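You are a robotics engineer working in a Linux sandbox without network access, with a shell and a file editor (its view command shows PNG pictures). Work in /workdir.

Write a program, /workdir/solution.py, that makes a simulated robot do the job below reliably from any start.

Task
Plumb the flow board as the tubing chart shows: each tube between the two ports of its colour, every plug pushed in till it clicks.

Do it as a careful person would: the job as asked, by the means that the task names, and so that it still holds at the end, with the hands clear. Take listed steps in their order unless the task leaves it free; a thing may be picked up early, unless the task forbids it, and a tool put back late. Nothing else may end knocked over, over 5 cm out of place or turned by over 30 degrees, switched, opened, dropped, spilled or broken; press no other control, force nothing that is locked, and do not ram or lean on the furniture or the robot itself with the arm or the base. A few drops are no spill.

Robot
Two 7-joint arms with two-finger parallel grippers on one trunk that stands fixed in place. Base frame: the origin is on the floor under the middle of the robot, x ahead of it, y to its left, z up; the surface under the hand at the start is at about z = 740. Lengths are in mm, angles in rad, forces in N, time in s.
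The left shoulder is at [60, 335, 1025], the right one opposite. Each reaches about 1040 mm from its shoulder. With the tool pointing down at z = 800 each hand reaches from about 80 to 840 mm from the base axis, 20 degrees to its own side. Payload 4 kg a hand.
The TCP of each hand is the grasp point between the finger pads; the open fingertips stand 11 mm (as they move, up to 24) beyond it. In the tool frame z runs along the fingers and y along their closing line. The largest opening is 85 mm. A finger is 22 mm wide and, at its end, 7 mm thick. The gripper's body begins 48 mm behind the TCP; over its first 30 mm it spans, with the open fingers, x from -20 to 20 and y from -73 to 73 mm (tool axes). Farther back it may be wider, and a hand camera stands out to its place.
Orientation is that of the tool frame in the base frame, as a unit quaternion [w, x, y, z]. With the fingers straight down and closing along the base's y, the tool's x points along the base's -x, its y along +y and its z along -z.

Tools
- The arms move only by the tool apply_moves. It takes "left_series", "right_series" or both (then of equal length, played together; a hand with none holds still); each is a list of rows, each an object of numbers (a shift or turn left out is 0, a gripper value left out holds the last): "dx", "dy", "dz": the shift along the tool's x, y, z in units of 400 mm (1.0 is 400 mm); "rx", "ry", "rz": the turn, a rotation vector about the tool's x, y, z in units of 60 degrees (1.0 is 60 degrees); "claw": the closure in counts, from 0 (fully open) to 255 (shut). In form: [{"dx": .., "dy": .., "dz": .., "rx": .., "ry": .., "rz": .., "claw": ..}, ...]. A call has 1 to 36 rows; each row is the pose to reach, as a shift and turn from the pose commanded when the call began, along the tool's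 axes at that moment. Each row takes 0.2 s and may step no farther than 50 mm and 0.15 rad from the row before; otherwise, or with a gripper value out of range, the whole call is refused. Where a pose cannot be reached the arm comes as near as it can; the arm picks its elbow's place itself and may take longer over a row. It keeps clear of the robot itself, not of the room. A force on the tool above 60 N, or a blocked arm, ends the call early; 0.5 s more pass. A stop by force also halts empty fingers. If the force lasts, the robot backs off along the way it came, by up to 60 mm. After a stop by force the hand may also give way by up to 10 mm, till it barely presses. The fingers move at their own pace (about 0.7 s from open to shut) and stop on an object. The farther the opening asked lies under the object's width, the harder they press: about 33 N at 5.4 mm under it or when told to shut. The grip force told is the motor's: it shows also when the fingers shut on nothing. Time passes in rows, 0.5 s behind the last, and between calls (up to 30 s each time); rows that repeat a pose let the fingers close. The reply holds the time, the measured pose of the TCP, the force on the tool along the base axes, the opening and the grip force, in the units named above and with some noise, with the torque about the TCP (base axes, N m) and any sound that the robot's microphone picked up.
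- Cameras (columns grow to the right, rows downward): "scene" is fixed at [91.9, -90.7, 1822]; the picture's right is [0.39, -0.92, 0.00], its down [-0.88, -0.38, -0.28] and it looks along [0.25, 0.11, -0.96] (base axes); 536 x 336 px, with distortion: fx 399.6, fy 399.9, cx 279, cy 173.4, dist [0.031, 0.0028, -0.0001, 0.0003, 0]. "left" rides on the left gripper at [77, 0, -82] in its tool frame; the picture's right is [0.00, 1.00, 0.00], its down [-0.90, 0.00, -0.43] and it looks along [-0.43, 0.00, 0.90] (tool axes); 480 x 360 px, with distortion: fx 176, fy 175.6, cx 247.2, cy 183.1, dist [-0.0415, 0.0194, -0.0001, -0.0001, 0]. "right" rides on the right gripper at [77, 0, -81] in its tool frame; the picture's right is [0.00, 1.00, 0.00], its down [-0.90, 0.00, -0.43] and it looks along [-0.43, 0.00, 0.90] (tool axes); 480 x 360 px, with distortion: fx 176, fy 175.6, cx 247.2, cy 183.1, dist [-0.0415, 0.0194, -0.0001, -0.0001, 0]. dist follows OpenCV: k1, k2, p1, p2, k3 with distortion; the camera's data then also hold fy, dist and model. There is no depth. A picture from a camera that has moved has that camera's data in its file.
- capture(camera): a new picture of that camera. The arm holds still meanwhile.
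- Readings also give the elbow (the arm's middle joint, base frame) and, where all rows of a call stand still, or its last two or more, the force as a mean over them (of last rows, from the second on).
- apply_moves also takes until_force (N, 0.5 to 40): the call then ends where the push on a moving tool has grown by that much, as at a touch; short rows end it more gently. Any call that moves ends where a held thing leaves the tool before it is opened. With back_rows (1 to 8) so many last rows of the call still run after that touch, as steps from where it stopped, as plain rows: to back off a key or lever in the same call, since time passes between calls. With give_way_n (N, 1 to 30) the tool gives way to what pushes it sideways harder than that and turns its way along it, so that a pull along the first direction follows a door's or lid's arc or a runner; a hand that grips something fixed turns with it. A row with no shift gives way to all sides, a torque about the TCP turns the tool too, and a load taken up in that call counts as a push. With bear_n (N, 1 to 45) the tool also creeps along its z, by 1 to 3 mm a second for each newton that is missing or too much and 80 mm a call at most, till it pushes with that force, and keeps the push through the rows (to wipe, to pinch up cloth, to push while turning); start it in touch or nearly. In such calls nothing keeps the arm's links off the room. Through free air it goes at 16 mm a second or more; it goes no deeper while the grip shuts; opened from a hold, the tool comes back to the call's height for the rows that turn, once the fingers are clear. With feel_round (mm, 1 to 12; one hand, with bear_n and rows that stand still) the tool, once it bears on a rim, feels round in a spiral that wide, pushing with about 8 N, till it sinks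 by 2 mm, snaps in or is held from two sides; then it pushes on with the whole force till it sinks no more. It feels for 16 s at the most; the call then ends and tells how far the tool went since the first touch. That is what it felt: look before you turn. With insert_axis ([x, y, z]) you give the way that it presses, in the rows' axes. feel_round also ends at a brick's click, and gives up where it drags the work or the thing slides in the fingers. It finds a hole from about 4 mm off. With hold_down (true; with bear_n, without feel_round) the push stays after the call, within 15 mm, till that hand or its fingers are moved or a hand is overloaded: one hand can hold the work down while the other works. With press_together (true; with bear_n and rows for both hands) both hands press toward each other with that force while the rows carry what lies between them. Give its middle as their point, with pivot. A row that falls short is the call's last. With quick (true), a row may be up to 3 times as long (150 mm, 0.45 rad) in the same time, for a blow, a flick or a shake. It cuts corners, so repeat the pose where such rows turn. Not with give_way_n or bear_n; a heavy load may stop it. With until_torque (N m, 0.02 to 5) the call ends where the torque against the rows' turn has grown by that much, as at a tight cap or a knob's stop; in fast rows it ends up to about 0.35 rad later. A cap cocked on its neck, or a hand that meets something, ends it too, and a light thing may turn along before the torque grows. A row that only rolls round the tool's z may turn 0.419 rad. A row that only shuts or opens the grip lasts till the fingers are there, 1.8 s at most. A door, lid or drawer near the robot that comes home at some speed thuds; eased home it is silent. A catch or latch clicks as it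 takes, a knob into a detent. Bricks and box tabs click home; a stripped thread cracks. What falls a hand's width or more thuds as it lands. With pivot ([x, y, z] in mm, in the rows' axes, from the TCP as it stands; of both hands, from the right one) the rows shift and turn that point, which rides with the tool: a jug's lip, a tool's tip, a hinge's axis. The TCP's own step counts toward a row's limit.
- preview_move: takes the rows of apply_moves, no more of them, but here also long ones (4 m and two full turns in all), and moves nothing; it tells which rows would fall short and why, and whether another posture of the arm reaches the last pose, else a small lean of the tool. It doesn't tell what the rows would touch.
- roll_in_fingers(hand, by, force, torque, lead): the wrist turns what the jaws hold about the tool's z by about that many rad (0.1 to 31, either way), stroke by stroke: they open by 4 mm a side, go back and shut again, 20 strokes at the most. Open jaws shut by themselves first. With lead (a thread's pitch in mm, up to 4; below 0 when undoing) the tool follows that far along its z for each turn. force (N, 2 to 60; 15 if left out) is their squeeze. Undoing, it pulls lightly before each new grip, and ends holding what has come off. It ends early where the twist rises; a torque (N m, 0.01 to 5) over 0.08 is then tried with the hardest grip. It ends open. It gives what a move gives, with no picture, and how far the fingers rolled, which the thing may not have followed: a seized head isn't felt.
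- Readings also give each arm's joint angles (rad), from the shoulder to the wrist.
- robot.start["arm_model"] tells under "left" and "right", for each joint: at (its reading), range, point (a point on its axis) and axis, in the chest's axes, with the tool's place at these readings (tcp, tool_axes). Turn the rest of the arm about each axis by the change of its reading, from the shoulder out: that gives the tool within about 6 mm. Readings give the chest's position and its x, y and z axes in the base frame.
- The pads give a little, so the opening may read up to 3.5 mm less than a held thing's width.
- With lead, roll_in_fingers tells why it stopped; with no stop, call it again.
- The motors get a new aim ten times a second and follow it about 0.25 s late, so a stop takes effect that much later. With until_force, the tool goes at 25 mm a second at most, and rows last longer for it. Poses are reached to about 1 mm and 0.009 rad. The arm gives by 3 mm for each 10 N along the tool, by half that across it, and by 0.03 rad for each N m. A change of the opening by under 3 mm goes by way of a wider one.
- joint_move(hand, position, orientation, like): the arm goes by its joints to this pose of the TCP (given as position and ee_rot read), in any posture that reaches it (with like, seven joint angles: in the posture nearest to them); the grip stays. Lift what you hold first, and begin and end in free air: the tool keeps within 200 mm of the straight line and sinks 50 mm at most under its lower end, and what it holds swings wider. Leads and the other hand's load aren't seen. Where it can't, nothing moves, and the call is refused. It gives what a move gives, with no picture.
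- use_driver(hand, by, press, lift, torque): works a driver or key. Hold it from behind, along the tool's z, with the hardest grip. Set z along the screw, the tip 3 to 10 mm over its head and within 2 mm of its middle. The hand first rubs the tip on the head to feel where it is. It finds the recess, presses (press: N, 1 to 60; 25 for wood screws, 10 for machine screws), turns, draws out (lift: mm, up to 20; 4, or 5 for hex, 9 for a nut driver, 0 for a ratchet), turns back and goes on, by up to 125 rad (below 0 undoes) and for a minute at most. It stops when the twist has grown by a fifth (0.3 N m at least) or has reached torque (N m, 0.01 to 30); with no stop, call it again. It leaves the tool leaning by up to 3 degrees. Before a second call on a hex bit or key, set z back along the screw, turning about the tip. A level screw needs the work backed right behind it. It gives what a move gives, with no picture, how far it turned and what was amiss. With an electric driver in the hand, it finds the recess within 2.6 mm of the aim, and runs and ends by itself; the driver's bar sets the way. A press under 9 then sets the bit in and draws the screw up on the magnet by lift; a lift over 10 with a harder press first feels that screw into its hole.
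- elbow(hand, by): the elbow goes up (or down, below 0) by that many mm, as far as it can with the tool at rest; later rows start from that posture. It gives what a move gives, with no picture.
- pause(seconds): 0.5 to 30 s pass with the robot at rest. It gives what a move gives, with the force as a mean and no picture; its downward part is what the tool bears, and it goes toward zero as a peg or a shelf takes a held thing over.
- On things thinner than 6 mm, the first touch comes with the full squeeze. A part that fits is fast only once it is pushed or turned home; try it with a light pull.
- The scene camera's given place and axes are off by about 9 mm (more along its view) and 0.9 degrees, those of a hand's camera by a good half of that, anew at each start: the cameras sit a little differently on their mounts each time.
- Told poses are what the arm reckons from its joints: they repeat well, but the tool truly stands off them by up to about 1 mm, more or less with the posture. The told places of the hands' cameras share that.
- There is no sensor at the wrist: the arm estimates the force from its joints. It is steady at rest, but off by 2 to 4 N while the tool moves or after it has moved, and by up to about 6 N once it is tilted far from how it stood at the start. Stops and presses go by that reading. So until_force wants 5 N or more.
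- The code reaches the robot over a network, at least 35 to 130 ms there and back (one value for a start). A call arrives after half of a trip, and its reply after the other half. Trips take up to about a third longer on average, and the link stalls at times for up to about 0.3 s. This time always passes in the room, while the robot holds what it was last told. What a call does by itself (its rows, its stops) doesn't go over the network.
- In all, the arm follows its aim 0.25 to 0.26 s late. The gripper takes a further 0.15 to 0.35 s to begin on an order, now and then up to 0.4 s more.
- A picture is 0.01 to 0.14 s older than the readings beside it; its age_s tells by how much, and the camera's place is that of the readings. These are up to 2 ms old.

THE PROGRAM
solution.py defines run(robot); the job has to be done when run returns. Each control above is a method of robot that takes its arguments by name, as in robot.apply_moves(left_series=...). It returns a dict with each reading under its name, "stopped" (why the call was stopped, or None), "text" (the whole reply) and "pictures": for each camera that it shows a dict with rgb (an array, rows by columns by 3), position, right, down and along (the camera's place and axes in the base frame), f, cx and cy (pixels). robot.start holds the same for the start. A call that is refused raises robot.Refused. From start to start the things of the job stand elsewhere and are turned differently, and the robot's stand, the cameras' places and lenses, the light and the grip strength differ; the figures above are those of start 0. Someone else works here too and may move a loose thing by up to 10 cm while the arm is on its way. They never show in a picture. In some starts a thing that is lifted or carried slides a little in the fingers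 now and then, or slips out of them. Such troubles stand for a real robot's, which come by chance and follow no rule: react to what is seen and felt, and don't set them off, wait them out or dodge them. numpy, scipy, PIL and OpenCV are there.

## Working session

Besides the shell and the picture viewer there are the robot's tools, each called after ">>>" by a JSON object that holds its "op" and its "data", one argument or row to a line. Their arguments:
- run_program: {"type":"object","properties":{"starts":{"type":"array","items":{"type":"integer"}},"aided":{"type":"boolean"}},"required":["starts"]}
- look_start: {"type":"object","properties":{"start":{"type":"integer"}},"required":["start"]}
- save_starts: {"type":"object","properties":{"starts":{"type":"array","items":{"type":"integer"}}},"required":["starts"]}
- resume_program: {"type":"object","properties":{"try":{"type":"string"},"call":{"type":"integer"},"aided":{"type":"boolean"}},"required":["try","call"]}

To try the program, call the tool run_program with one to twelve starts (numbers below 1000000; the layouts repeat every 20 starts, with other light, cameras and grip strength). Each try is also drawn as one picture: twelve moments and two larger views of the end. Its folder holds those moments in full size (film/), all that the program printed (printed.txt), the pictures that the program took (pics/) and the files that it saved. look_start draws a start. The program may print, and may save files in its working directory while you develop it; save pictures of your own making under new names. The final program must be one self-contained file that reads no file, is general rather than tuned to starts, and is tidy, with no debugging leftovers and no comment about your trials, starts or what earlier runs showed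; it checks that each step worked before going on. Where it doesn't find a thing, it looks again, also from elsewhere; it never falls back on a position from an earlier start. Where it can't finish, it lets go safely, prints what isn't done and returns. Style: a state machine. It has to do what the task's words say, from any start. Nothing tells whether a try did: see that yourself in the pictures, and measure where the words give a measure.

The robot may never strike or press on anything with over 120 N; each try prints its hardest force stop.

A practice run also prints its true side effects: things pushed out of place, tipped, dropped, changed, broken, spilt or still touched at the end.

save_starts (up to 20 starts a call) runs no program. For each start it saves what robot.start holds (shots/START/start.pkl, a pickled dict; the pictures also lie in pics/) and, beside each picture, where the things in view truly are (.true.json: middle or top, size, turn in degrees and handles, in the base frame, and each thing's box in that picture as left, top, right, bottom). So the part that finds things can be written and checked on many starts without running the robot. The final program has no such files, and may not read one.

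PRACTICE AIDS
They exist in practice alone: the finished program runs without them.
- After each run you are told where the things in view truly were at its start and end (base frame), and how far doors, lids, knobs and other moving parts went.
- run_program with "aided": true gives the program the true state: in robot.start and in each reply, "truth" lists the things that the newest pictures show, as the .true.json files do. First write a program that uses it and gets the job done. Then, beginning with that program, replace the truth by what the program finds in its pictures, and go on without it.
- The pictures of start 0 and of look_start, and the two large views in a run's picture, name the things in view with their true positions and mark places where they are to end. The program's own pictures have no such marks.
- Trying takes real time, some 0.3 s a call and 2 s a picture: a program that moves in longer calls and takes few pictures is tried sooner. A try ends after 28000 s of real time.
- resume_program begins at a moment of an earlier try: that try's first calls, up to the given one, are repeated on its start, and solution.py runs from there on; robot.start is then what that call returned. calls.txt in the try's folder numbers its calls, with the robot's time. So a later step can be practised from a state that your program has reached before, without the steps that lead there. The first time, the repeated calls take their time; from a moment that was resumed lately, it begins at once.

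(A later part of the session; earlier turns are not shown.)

```bash
cd /workdir && wc -l src/* dev/* && cat src/a_model.py src/c_robot.py
```

```text
  186 src/a_model.py
  366 src/b_vision.py
  149 src/c_robot.py
  349 src/d_job.py
    3 dev/ba7.pkl
   53 dev/base.py
   23 dev/e1.py
   16 dev/e2.py
   23 dev/e3.py
   25 dev/e4.py
   28 dev/e5.py
   22 dev/geo.py
   24 dev/kin.py
   63 dev/log.py
    1 dev/m7.pkl
   21 dev/tv.py
    8 dev/x.py
   14 dev/x1.py
 1374 total
"""Plumb the flow board as its tubing chart shows.

The program finds the board, calibrates both hand cameras on its ports and reads the chart.
For each tube, one hand lifts a plug so that the other plug hangs tip down, where the second
hand takes it. The hands change places, and the first takes its plug anew in the same way.
Then both plugs are pushed into their ports. Lengths are in mm, angles in degrees.
"""
import itertools
from dataclasses import dataclass
from enum import Enum, auto

import cv2
import numpy as np
from scipy.ndimage import maximum_filter
from scipy.optimize import least_squares
from scipy.spatial.transform import Rotation

# ---------------------------------------------------------------- the things of the job

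TABLE_Z = 740.0
COLOURS = ("red", "yellow", "green", "blue", "black")

# Board frame: u to the right along the long side, v away from the robot, z up from the table.
PLATE_HALF = (175.0, 98.0)
PLATE_TOP = 17.0
PORT_TOP = 45.0
PORTS = {
    "pump": (-140, 30), "injector 1": (-77, -33), "injector 2": (-77, 13),
    "injector 3": (-31, 13), "injector 4": (-31, -33), "column in": (20, 60),
    "column out": (145, 60), "cell in": (85, -15), "cell out": (130, -15), "waste": (40, -68),
}
RINGED_PORTS = [name for name in PORTS if not name.startswith("column")]
RING_RADIUS, HOLE_RADIUS = 9.0, 3.0
# Middle, half size, corner radius, height, colour on the board, colour on the chart.
BLOCKS = [
    ((-140, 45), (22.5, 42.5), 0, 45, (55, 115, 120), (95, 155, 145)),
    ((-54, -10), (50, 50), 50, 45, (75, 75, 85), (150, 150, 150)),
    ((82, 60), (48, 7), 0, 39, (125, 85, 170), (130, 130, 130)),
    ((20, 60), (15, 15), 0, 45, (225, 195, 150), (170, 140, 95)),
    ((145, 60), (15, 15), 0, 45, (225, 195, 150), (170, 140, 95)),
    ((108, -22), (41, 25), 0, 45, (95, 98, 112), (140, 140, 145)),
    ((40, -68), (18, 18), 0, 45, (230, 125, 45), (195, 125, 65)),
]
PLATE_RGB, PAPER_RGB = (165, 162, 162), (190, 182, 165)

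# The chart is a leaning sheet with an enlarged drawing of the board.
CHART_HALF_WIDTH, CHART_LENGTH, CHART_DEPTH, CHART_LEAN = 210.0, 300.0, 195.0, 62.0
CHART_SCALE, CHART_MIDDLE = 1.1, 167.0

# Parts of a plug: from and to along its axis (0 is its middle, the tip is ahead), and radius.
NECK, BODY, TIP = (-20.0, -14.0, 3.5), (-14.0, 10.0, 7.0), (10.0, 20.0, 2.5)
TUBE_RADIUS = 1.6

UP = np.array([0.0, 0.0, 1.0])
AHEAD = np.array([1.0, 0.0, 0.0])
LEFT = np.array([0.0, 1.0, 0.0])


# ---------------------------------------------------------------- geometry

def unit(vectors):
    return vectors / (np.linalg.norm(vectors, axis=-1, keepdims=True) + 1e-12)


def level(heading):
    """The level unit vector with this heading."""
    angle = np.radians(heading)
    return np.stack([np.cos(angle), np.sin(angle), 0 * angle], axis=-1)


def heading_of(vector):
    return np.degrees(np.arctan2(vector[1], vector[0]))


def wrapped(angle):
    return (angle + 180) % 360 - 180


def turn(axis, angle):
    return Rotation.from_rotvec(np.radians(angle) * axis).as_matrix()


def tool_axes(heading, lean=0.0):
    """Fingers down, the camera on the side of `heading`, the wrist leaning to that side."""
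    return turn(UP, heading) @ turn(LEFT, lean) @ np.diag([1.0, -1.0, -1.0])


def lattice(*ranges):
    return np.stack(np.meshgrid(*ranges, indexing="ij"), axis=-1).reshape(-1, len(ranges))


def climb(score, start, spread, rounds=10, count=300):
    """Maximise a vectorised score near `start` by the cross-entropy method."""
    random = np.random.default_rng(0)
    best = middle = np.array(start, float)
    spread = np.array(spread, float)
    for _ in range(rounds):
        tries = np.vstack([best, middle + spread * random.standard_normal((count, len(best)))])
        scores = score(tries)
        elite = tries[np.argsort(-scores)[:count // 12]]
        best, middle = elite[0], elite.mean(axis=0)
        spread = 0.3 * spread + 0.7 * elite.std(axis=0)
    return best, scores.max()


class Frame:
    """The place of a thing that stands on the table."""

    def __init__(self, x, y, z, yaw):
        self.origin = np.array([x, y, z], float)
        self.yaw = yaw
        self.axes = turn(UP, yaw)

    def to_base(self, points):
        return self.origin + np.asarray(points, float) @ self.axes.T

    def to_local(self, points):
        return (points - self.origin) @ self.axes


@dataclass
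class Plug:
    middle: np.ndarray
    axis: np.ndarray
    score: float = 0.0

    @property
    def tip(self):
        return self.middle + TIP[1] * self.axis


def port_place(board, name):
    return board.to_base([*PORTS[name], PORT_TOP])


def outline_gap(points, middle, half, radius=0.0):
    """Distance of points from a rounded rectangle, negative inside."""
    over = np.abs(points[..., :2] - middle) - half + radius
    return np.linalg.norm(np.maximum(over, 0), axis=-1) + np.minimum(over.max(axis=-1), 0) - radius


def board_height(local, margin=0.0):
    """Height of the board over the table at points of its own frame."""
    height = PLATE_TOP * (outline_gap(local, (0, 0), PLATE_HALF) < margin)
    for middle, half, radius, top, _, _ in BLOCKS:
        height = np.maximum(height, top * (outline_gap(local, middle, half, radius) < margin))
    return height


def chart_height(local, margin):
    """Height of the chart over the table at points of its frame, whose origin is at its foot."""
    lean = np.radians(CHART_LEAN)
    rise = np.clip((local[..., 1] + margin) * np.tan(lean), 0, CHART_LENGTH * np.sin(lean) + margin)
    half = (CHART_HALF_WIDTH, CHART_DEPTH / 2)
    return rise * (outline_gap(local, (0, CHART_DEPTH / 2), half) < margin)


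def on_chart(uv):
    """Where points of the board are drawn, in the chart's frame."""
    lean = np.radians(CHART_LEAN)
    rise = CHART_MIDDLE + CHART_SCALE * uv[..., 1]
    return np.stack([CHART_SCALE * uv[..., 0], rise * np.cos(lean), rise * np.sin(lean)], axis=-1)


def finger_end(width):
    """How far the fingertips stand beyond the TCP at this opening."""
    return np.interp(width, (0, 14, 35, 60, 85), (24.2, 24.0, 23.0, 18.8, 11.0))


def finger_boxes(width):
    """Boxes around both fingers and their links, as (low, high) for tool x, y and z."""
    end, half = finger_end(width), width / 2
    boxes = [((-11, 11), (half - 0.5, half + 10), (end - 38, end)),
             ((-14, 14), (half + 2, half + 26), (end - 56, end - 36)),
             ((-14, 14), (half + 8, min(half + 44, 73)), (end - 64, end - 44)),
             ((-20, 20), (0, 73), (-80, -46))]
    return boxes + [(x, (-y[1], -y[0]), z) for x, y, z in boxes]


def hand_points(width):
    """Points all over the hand, its camera and its wrist, in the tool frame."""
    bulk = [((-65, 45), (-45, 45), (-330, -80)), ((45, 115), (-25, 25), (-125, -72)),
            ((45, 85), (-50, 50), (-200, -140))]
    return np.vstack([lattice(*(np.linspace(*span, 5) for span in box))
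                      for box in finger_boxes(width) + bulk])



# ---------------------------------------------------------------- the robot

OPEN, SHUT = 85.0, 0.0
ROW_SHIFT, ROW_TURN, ROWS_PER_CALL = 42.0, 7.5, 22
SWING_ROWS = 5  # a hanging tube's period; moves that are smoothed over it don't set it swinging
SHOULDER = np.array([60.0, 335.0, 1025.0])
ELBOW_UP = [0.0, 0.3, 0.0, 1.5, 0.0, 1.35, 0.0]


class Setback(Exception):
    """A step didn't work out."""


def pose(place, heading, lean=0.0, point=(0, 0, 0)):
    """The pose (TCP, heading, lean) that brings a point of the tool frame to `place`."""
    return np.array([*(place - tool_axes(heading, lean) @ point), heading, lean])


def shifted(goal, shift):
    return goal + np.append(shift, (0, 0))


class Hand:
    """One arm's readings, its camera's calibration and what it holds."""

    def __init__(self, name, side):
        self.name, self.side = name, side
        self.heading = 0.0
        self.mount, self.gains = np.zeros(6), np.ones(3)
        self.board = None  # the board's frame as this arm reckons it
        self.plug = None  # the held plug, in the tool frame
        self.ready = False  # whether that plug is held so that it can be pushed in

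    def read(self, reply):
        if f"{self.name}_position" not in reply:
            return
        self.position, self.force = (np.array(reply[f"{self.name}_{key}"]) for key in ("position", "force"))
        self.axes = Rotation.from_quat(np.roll(reply[f"{self.name}_ee_rot"], -1)).as_matrix()
        self.width = reply[f"{self.name}_width"]
        self.heading += wrapped(heading_of(self.axes[:, 1]) + 90 - self.heading)
        self.lean = np.degrees(np.arctan2(-self.axes[2, 0], -self.axes[2, 2]))
        if not self.on_plug:
            self.plug, self.ready = None, False

    @property
    def pose(self):
        return pose(self.position, self.heading, self.lean)

    @property
    def on_plug(self):
        return -3.5 < self.width - 2 * BODY[2] < 1.5

    @property
    def tip(self):
        return self.position + self.axes @ self.plug.tip

    def bearing(self, place):
        """The heading from this arm's shoulder to a place."""
        return heading_of(place - SHOULDER * (1, self.side, 1))

    def row(self, goal, width):
        """The row of apply_moves that leads from here to a pose."""
        shift = (goal[:3] - self.position) @ self.axes / 400
        twist = Rotation.from_matrix(self.axes.T @ tool_axes(*goal[3:])).as_rotvec(degrees=True) / 60
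        row = dict(zip(("dx", "dy", "dz", "rx", "ry", "rz"), map(float, (*shift, *twist))))
        return row if width is None else {**row, "claw": claw(width)}


def claw(width):
    return round(255 * (1 - width / OPEN))


class Rig:
    """The robot's controls, in poses of the base frame."""

    def __init__(self, robot):
        self.robot = robot
        self.hands = (Hand("left", 1), Hand("right", -1))
        self.heard = ""
        for hand in self.hands:
            hand.read(robot.start)

    def other(self, hand):
        return self.hands[hand is self.hands[0]]

    def call(self, control, **arguments):
        try:
            reply = getattr(self.robot, control)(**arguments)
        except self.robot.Refused as refusal:
            raise Setback(f"{control} was refused: {refusal}") from refusal
        self.heard += f" {reply.get('heard') or ''}".rstrip()
        for hand in self.hands:
            hand.read(reply)
        return reply

    def look(self, hand):
        picture = self.call("capture", camera=hand.name)["pictures"][hand.name]
        return View(picture, hand.mount, hand.gains, (hand.position, hand.axes, hand.width))

    def move(self, *legs, widths=None, step=ROW_SHIFT, hold=0, touching=False, **options):
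        """Go through the legs, each {hand: pose}; unless `touching`, the hands have to arrive."""
        rows = [{hand: hand.pose for leg in legs for hand in leg}]
        holders = [hand for hand in rows[0] if hand.plug]
        for leg in legs:
            start = rows[-1]
            ways = {hand: leg.get(hand, start[hand]) - start[hand] for hand in start}
            count = 1 + int(max(max(np.linalg.norm(way[:3]) / step, np.linalg.norm(way[3:]) / ROW_TURN)
                                for way in ways.values()))
            rows += [{hand: start[hand] + ways[hand] * (k + 1) / count for hand in start} for k in range(count)]
        if holders and not touching:
            padded = rows[:1] * (SWING_ROWS - 1) + rows + rows[-1:] * (SWING_ROWS - 1)
            rows = [{hand: np.mean([row[hand] for row in padded[k:k + SWING_ROWS]], axis=0) for hand in rows[0]}
                    for k in range(len(rows) + SWING_ROWS - 1)]
        rows = rows[1:] + rows[-1:] * hold
        for first in range(0, len(rows), ROWS_PER_CALL):
            part = rows[first:first + ROWS_PER_CALL]
            series = {f"{hand.name}_series": [hand.row(row[hand], (widths or {}).get(hand)) for row in part]
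                      for hand in part[0]}
            reply = self.call("apply_moves", **series, **options)
            for hand, goal in part[-1].items():
                if hand in holders and not hand.plug:
                    raise Setback(f"the plug slipped out of the {hand.name} hand")
                if not touching and (reply["stopped"] or np.abs(hand.pose - goal).max() > 8):
                    raise Setback(f"the {hand.name} hand didn't arrive: {reply['stopped'] or 'out of reach'}")

    def nudge(self, hand, shift, **options):
        """Shift the hand's aim, whether or not the hand can follow."""
        self.move({hand: shifted(hand.pose, shift)}, touching=True, **options)

    def grip(self, hand, width):
        self.call("apply_moves", **{f"{hand.name}_series": [{"claw": claw(width)}]})

    def take(self, hand, plug):
        """Shut the hand on a plug; the pads centre it and turn it into their plane."""
        flat = np.array([1, 0, 1])
        held = Plug((plug.middle - hand.position) @ hand.axes * flat, unit(plug.axis @ hand.axes * flat))
        self.grip(hand, SHUT)
        if not hand.on_plug:
            raise Setback(f"the {hand.name} hand shut to {hand.width} mm, not on a plug")
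        hand.plug = held

    def straighten(self, hand, place):
        """Bring the hand to a place by its joints, so that the elbow is up and the wrist unwound."""
        quaternion = np.roll(Rotation.from_matrix(tool_axes(0)).as_quat(), 1)
        self.call("joint_move", hand=hand.name, position=place.tolist(),
                  orientation=quaternion.tolist(), like=ELBOW_UP)
        hand.heading = wrapped(hand.heading)
```

```bash
cd /workdir && cat src/d_job.py
```

```text
# ---------------------------------------------------------------- the job

PARK_Z, PARK_ASIDE = 1070.0, 290.0
TUBE_ORDER = ("yellow", "red", "black", "green", "blue")
PICK_POINT, PICK_WIDTH = np.array([0.0, 0.0, 19.0]), 30.0
CATCH_Z = 925.0
CARRY_STEP, PAIR_STEP = 26.0, 13.0
PORT_HEADING = 70.0
# A plug that is ready to be pushed in: its place between the pads, and its slant to the fingers.
READY_POINT, READY_LEAN = np.array([4.0, 0.0, 20.2]), 34.0
SETBACKS_PER_TUBE = 8


class State(Enum):
    FIND_BOARD = auto()
    CALIBRATE = auto()
    READ_CHART = auto()
    CHOOSE_TUBE = auto()
    PICK_UP = auto()
    CATCH = auto()
    SWAP = auto()
    PLUG_IN = auto()
    UNPLUG = auto()
    RECOVER = auto()
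    CHECK = auto()
    FINISH = auto()
    DONE = auto()


class Job:
    """The state machine: each state is the method of its name, which returns the next state."""

    def __init__(self, robot):
        self.rig = Rig(robot)
        self.hands = self.rig.hands
        self.board = self.chart = self.routes = self.colour = None
        self.seated = set()
        self.setbacks = {}

    def step(self, state):
        try:
            return getattr(self, state.name.lower())()
        except Setback as setback:
            print(f"{state.name.lower()} ({self.colour}): {setback}")
            return State.DONE

    def next_for_tube(self):
        """The state that brings the tube in work on, from how its two plugs are now."""
        seated = len(self.seated.intersection(self.routes[self.colour]))
        held = sum(hand.plug is not None for hand in self.hands)
        if seated == 2:
            return State.CHOOSE_TUBE
        if seated + sum(hand.ready for hand in self.hands) == 2:
            return State.PLUG_IN
        return State.UNPLUG if seated else (State.PICK_UP, State.CATCH, State.SWAP)[held]

    # -- getting to know the place

    def parking(self, hand):
        return np.array([self.board.origin[0], self.board.origin[1] + hand.side * PARK_ASIDE, PARK_Z])

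    def park(self, *hands):
        up = {hand: shifted(hand.pose, UP * max(0, 1000 - hand.position[2])) for hand in hands}
        self.rig.move(up, {hand: pose(self.parking(hand), 0) for hand in hands})

    def find_board(self):
        rig = self.rig
        pictures = rig.robot.start["pictures"]
        views = [View(pictures["scene"])]
        views += [View(pictures[hand.name], hand=(hand.position, hand.axes, hand.width)) for hand in self.hands]
        guesses = lattice(np.arange(240, 621, 20), np.arange(-300, 301, 20), np.arange(-120, -59, 12))
        self.board, quality = find_pattern(views, False, guesses)
        say("board", self.board.origin, self.board.yaw, quality)
        rig.move({hand: shifted(hand.pose, UP * (PARK_Z - hand.position[2])) for hand in self.hands})
        for hand in self.hands:
            rig.straighten(hand, self.parking(hand))
        return State.CALIBRATE

    def calibrate(self):
        for hand in self.hands:
            sightings, colours = [], []
            for heading, lean, distance, aside in ((0, 0, 200, 0), (-50, 0, 130, 0), (35, 25, 110, 0),
                                                   (65, 25, 100, -20), (100, 25, 100, 30), (65, 0, 70, 60)):
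                target = self.board.to_base([-hand.side * aside, 0, 0])
                target[2] = TABLE_Z + PORT_TOP
                self.rig.move({hand: pose(target, hand.side * heading, lean, (30, 0, distance))}, hold=2)
                view = self.rig.look(hand)
                seen, quality = find_pattern([view], False, [(*self.board.origin[:2], self.board.yaw)])
                rings = find_rings(view, seen)
                say("view", seen.origin, seen.yaw, quality, len(rings))
                if len(rings) >= 3:
                    sightings.append((view.picture, rings))
                    colours.append(plate_colour(view, seen))
            self.park(hand)
            if len(sightings) < 4:
                raise Setback(f"the {hand.name} camera doesn't see the ports")
            hand.board, hand.mount, error = calibrate(sightings, self.board)
            grey = np.median(colours, axis=0)
            hand.gains = hand.gains * grey.mean() / grey
            say("calibrated", hand.board.origin, hand.board.yaw, hand.mount[:3], np.degrees(hand.mount[3:]), error, grey)
            self.board = hand.board
        return State.READ_CHART

    def read_chart(self):
        x, y, _ = self.board.origin
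        guesses = lattice(x + np.arange(110, 360, 20), y + np.arange(-300, 301, 20), np.arange(-126, -53, 12))
        for aside, hand in itertools.product((0, 130), self.hands):
            self.rig.move({hand: pose(np.array([x + 70, y + hand.side * aside, 1050]), 0, -48)}, hold=1)
            view = self.rig.look(hand)
            self.park(hand)
            self.chart, quality = find_pattern([view], True, guesses)
            self.routes = read_chart(view, self.chart)
            say("chart", self.chart.origin, self.chart.yaw, quality, self.routes)
            if self.routes:
                return State.CHOOSE_TUBE
        raise Setback("the chart can't be read")

    def choose_tube(self):
        waiting = [colour for colour in TUBE_ORDER if not self.seated.issuperset(self.routes[colour])]
        if not waiting:
            return State.CHECK
        self.colour = waiting[0]
        return self.next_for_tube()

    # -- taking a tube from where it lies

    def grasp_pose(self, hand, plug):
        """The pose for taking a lying plug, and how many mm of room the hand has there."""
        bearing = hand.bearing(plug.middle)
        heading = bearing + np.clip(wrapped(heading_of(-plug.axis) - bearing), -160, 160)
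        goal = pose(plug.middle - 2 * plug.axis, heading, 0, PICK_POINT)
        return goal, self.room(goal)

    def room(self, goal):
        points = goal[:3] + hand_points(PICK_WIDTH) @ tool_axes(*goal[3:]).T
        by_board, by_chart = self.board.to_local(points), self.chart.to_local(points)
        heights = (np.maximum(board_height(by_board, gap), chart_height(by_chart, 2 * gap + 6))
                   for gap in range(0, 16, 2))
        return 2 * sum(np.all(height <= np.maximum(by_board[:, 2], 0)) for height in heights)

    def merit(self, hand, view, plug):
        """How promising it is to go for a plug."""
        _, room = self.grasp_pose(hand, plug)
        return plug.score + 0.015 * room - 0.3 * (room == 0) - 0.2 * crowding(view, plug)

    def sighted_plugs(self):
        """Plugs of the tube in work, each with the hand for it, the most promising first."""
        self.park(*self.hands)
        sighted = []
        for view in [self.rig.look(hand) for hand in self.hands]:
            for plug in find_lying(view, self.colour, self.board, self.chart):
                hand = self.hands[int(plug.middle[1] < self.board.origin[1])]
                if plug.score > 0.25:
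                    sighted.append((self.merit(hand, view, plug), hand, plug))
                    say("sighted", plug, sighted[-1][0], self.grasp_pose(hand, plug)[1], crowding(view, plug))
        for _, hand, plug in sorted(sighted, key=lambda entry: -entry[0])[:3]:
            yield hand, plug

    def look_closely(self, hand, plug):
        """Go above a sighted plug and return it as two near views show it, or None."""
        rig, views = self.rig, []
        for height, askew, reach in ((130, 35, 130), (55, 0, 20)):
            goal, _ = self.grasp_pose(hand, plug)
            goal[3] -= np.copysign(askew, goal[3] - hand.bearing(plug.middle))
            rig.move({hand: shifted(goal, height * UP)}, widths={hand: 60}, hold=1)
            views.append(rig.look(hand))
            found = [seen for seen in find_lying(views[-1], self.colour, hand.board, self.chart)
                     if seen.score > 0.35 and np.linalg.norm(seen.middle - plug.middle) < reach]
            say("near", found)
            if not found:
                return None
            plug = max(found, key=lambda seen: self.merit(hand, views[-1], seen))
        plug = fit_plug(views, self.colour, plug, 2.0, 0.1)
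        say("fit", plug, sharpen_plug(views, plug))
        return sharpen_plug(views, plug) if plug.score > 0.35 else None

    def pick_up(self):
        rig = self.rig
        for hand, sighted in self.sighted_plugs():
            plug = self.look_closely(hand, sighted)
            if plug:
                break
            self.park(hand)
        else:
            raise Setback("no plug of this tube is to be seen")
        goal, _ = self.grasp_pose(hand, plug)
        goal[2] = max(goal[2], hand.board.origin[2] + BODY[2] + PICK_POINT[2])
        rig.move({hand: shifted(goal, 45 * UP)}, widths={hand: PICK_WIDTH}, hold=2)
        rig.move({hand: goal}, touching=True, until_force=10)
        rig.take(hand, plug)
        above = shifted(hand.pose, 120 * UP)
        rig.move({hand: above}, {hand: shifted(above, 200 * UP - 50 * plug.axis)}, step=CARRY_STEP)
        return self.next_for_tube()

    # -- getting both plugs ready

    def catch_place(self, holder):
        return np.array([np.clip(self.board.origin[0] + 20, 385, 460), holder.side * 50, CATCH_Z])

    def hanging_pose(self, hand):
        """The pose at which the held tube arches toward the other hand, down to the catch place."""
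        heading = hand.side * (60 if hand.ready else -60)
        outlet = level(heading + 180 * hand.ready)
        return pose(self.catch_place(hand) - 52 * outlet + 278 * UP, heading, -25, hand.plug.middle)

    def wait_till_still(self, hand):
        """A view of the hanging tube at rest."""
        view = self.rig.look(hand)
        for seconds in (0.7, 2.2, 0.7, 4.2, 0.7, 6.2, 0.7, 8.2, 0.7):
            self.rig.call("pause", seconds=seconds)
            before, view = view, self.rig.look(hand)
            if not stirred(before, view, self.colour):
                break
        return view

    def sight_hanging(self, hand, place):
        lookouts = [pose(place + 65 * level(heading) + 15 * UP, heading, 30, READY_POINT)
                    for heading in hand.side * np.array([50, 105])]
        self.rig.move({hand: shifted(lookouts[0], hand.side * 80 * LEFT)}, {hand: lookouts[0]},
                      widths={hand: OPEN}, hold=3)
        views = [self.wait_till_still(hand)]
        self.rig.move({hand: lookouts[1]}, hold=1)
        views.append(self.rig.look(hand))
        plug = find_hanging(views, self.colour, place)
        say("hanging", plug, place)
        if not plug or plug.score < 0.3:
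            raise Setback("the hanging plug isn't to be seen")
        return sharpen_plug(views, plug), views

    def catch(self):
        rig = self.rig
        holder = next(hand for hand in self.hands if hand.plug)
        hand, high = rig.other(holder), self.hanging_pose(holder)
        rig.move({holder: pose(np.append(holder.position[:2], high[2]), *high[3:])}, {holder: high}, step=CARRY_STEP)
        place = self.catch_place(holder)
        for heading, slant in ((90 if holder.ready else 65, 0), (100, 7), (45, 7)):
            plug, views = self.sight_hanging(hand, place)
            say("sharp", plug)
            goal = ready_pose(plug, hand.side * heading, slant)
            outside = shifted(goal, 40 * level(goal[3]))
            rig.move({hand: outside}, {hand: goal}, widths={hand: 45}, step=20, hold=1)
            view = rig.look(hand)
            now = fit_plug([view], self.colour, plug, (5, 5, 0), 0.03)
            say("now", now)
            now = sharpen_plug([view], now, (15, 15, 0.1, 0.05, 0.05, 0.05))
            say("now", now, np.linalg.norm(now.middle - plug.middle))
            if np.linalg.norm(now.middle - plug.middle) < 3.5:
                break
            rig.move({hand: outside})
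            place = plug.middle
        else:
            raise Setback("the hanging plug doesn't stay between the fingers")
        plug = sharpen_plug(views + [view], plug)
        say("final", plug)
        rig.move({hand: ready_pose(plug, goal[3], slant)}, widths={hand: 28}, hold=1)
        rig.take(hand, plug)
        say("held", hand.plug)
        hand.ready = True
        rig.look(hand)
        return self.next_for_tube()

    def swap(self):
        """The hand with the ready plug goes up, and the other lets its plug hang."""
        rig = self.rig
        keeper = next(hand for hand in self.hands if hand.ready)
        giver = rig.other(keeper)
        low = self.catch_place(keeper) + giver.side * 40 * LEFT + 42 * UP
        rig.move({keeper: self.hanging_pose(keeper), giver: pose(low, giver.heading, -35, giver.plug.middle)},
                 step=PAIR_STEP)
        rig.grip(giver, 50)
        away = shifted(giver.pose, -50 * giver.axes[:, 2])
        rig.move({giver: away}, {giver: shifted(away, giver.side * 90 * LEFT)}, step=CARRY_STEP)
        return self.next_for_tube()

    # -- plugging in

    def port_pose(self, hand, place):
        """The pose at which the held plug stands upright with its tip at a place."""
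        lean = np.degrees(np.arcsin(hand.plug.axis[0]))
        return pose(place, hand.side * PORT_HEADING, lean, hand.plug.tip)

    def plug_in(self):
        rig = self.rig
        hand, *waiting = [hand for hand in self.hands if hand.ready]
        name = min(set(self.routes[self.colour]) - self.seated, key=PORTS.get)
        port = port_place(hand.board, name)
        legs = [{hand: self.port_pose(hand, port + height * UP),
                 **{other: self.port_pose(other, port + (height + 50) * UP + other.side * 160 * LEFT)
                    for other in waiting}} for height in ((130, 30) if waiting else (70, 30))]
        rig.move(*legs, step=PAIR_STEP, hold=1)
        view = rig.look(hand)
        say("rings", {k: v - view.project(port_place(hand.board, k)) for k, v in find_rings(view, hand.board).items()})
        self.push_home(hand, port)
        self.seated.add(name)
        rig.grip(hand, 28)
        away = shifted(hand.pose, -110 * hand.axes[:, 2])
        rig.move({hand: away}, {hand: shifted(away, hand.side * 100 * LEFT + 60 * UP)}, step=30)
        return self.next_for_tube()

    def push_home(self, hand, port):
        rig = self.rig
        rig.heard = ""
        for _ in range(2):
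            rig.move({hand: self.port_pose(hand, port + 3 * UP)}, step=12, hold=1)
        say("above", hand.tip - port)
        if not self.press(hand, port):
            rig.look(hand)
            rig.move({hand: self.port_pose(hand, port + 3 * UP)})
            rig.nudge(hand, 0 * UP, hold=3, bear_n=12, feel_round=5, insert_axis=hand.plug.axis.tolist())
            say("felt", hand.tip - port)
            if not self.press(hand, port):
                raise Setback("the plug didn't click")

    def press(self, hand, port):
        """Push the plug down till it clicks or doesn't yield, and ease off. Did it click?"""
        rig, aim = self.rig, hand.position[2]
        while "snap" not in rig.heard and port[2] - hand.tip[2] < 18:
            if hand.position[2] - aim > (10 if port[2] - hand.tip[2] > 3.5 else 4.5):
                break
            rig.nudge(hand, -4 * UP, step=2.1)
            aim -= 4
            say("press", hand.tip - port, hand.position[2] - aim, hand.force)
        say("pushed", hand.tip - port, rig.heard)
        rig.nudge(hand, max(hand.position[2] - aim - 1, 0) * UP)
        return "snap" in rig.heard

    def check(self):
        self.park(*self.hands)
        for hand in self.hands:
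            for heading in (0, 90):
                self.rig.move({hand: pose(self.board.to_base([-hand.side * 70, 0, PORT_TOP]), hand.side * heading, 25, (30, 0, 190))}, hold=1)
                self.rig.look(hand)
            self.park(hand)
        return State.DONE


def ready_pose(plug, heading, slant=0.0):
    """The pose for taking a plug that points down."""
    lean = READY_LEAN + slant - np.degrees(np.arctan2(plug.axis @ level(heading), -plug.axis[2]))
    return pose(plug.middle, heading, lean, READY_POINT)


def run(robot):
    job = Job(robot)
    state = State.FIND_BOARD
    while state is not State.DONE:
        state = job.step(state)
```

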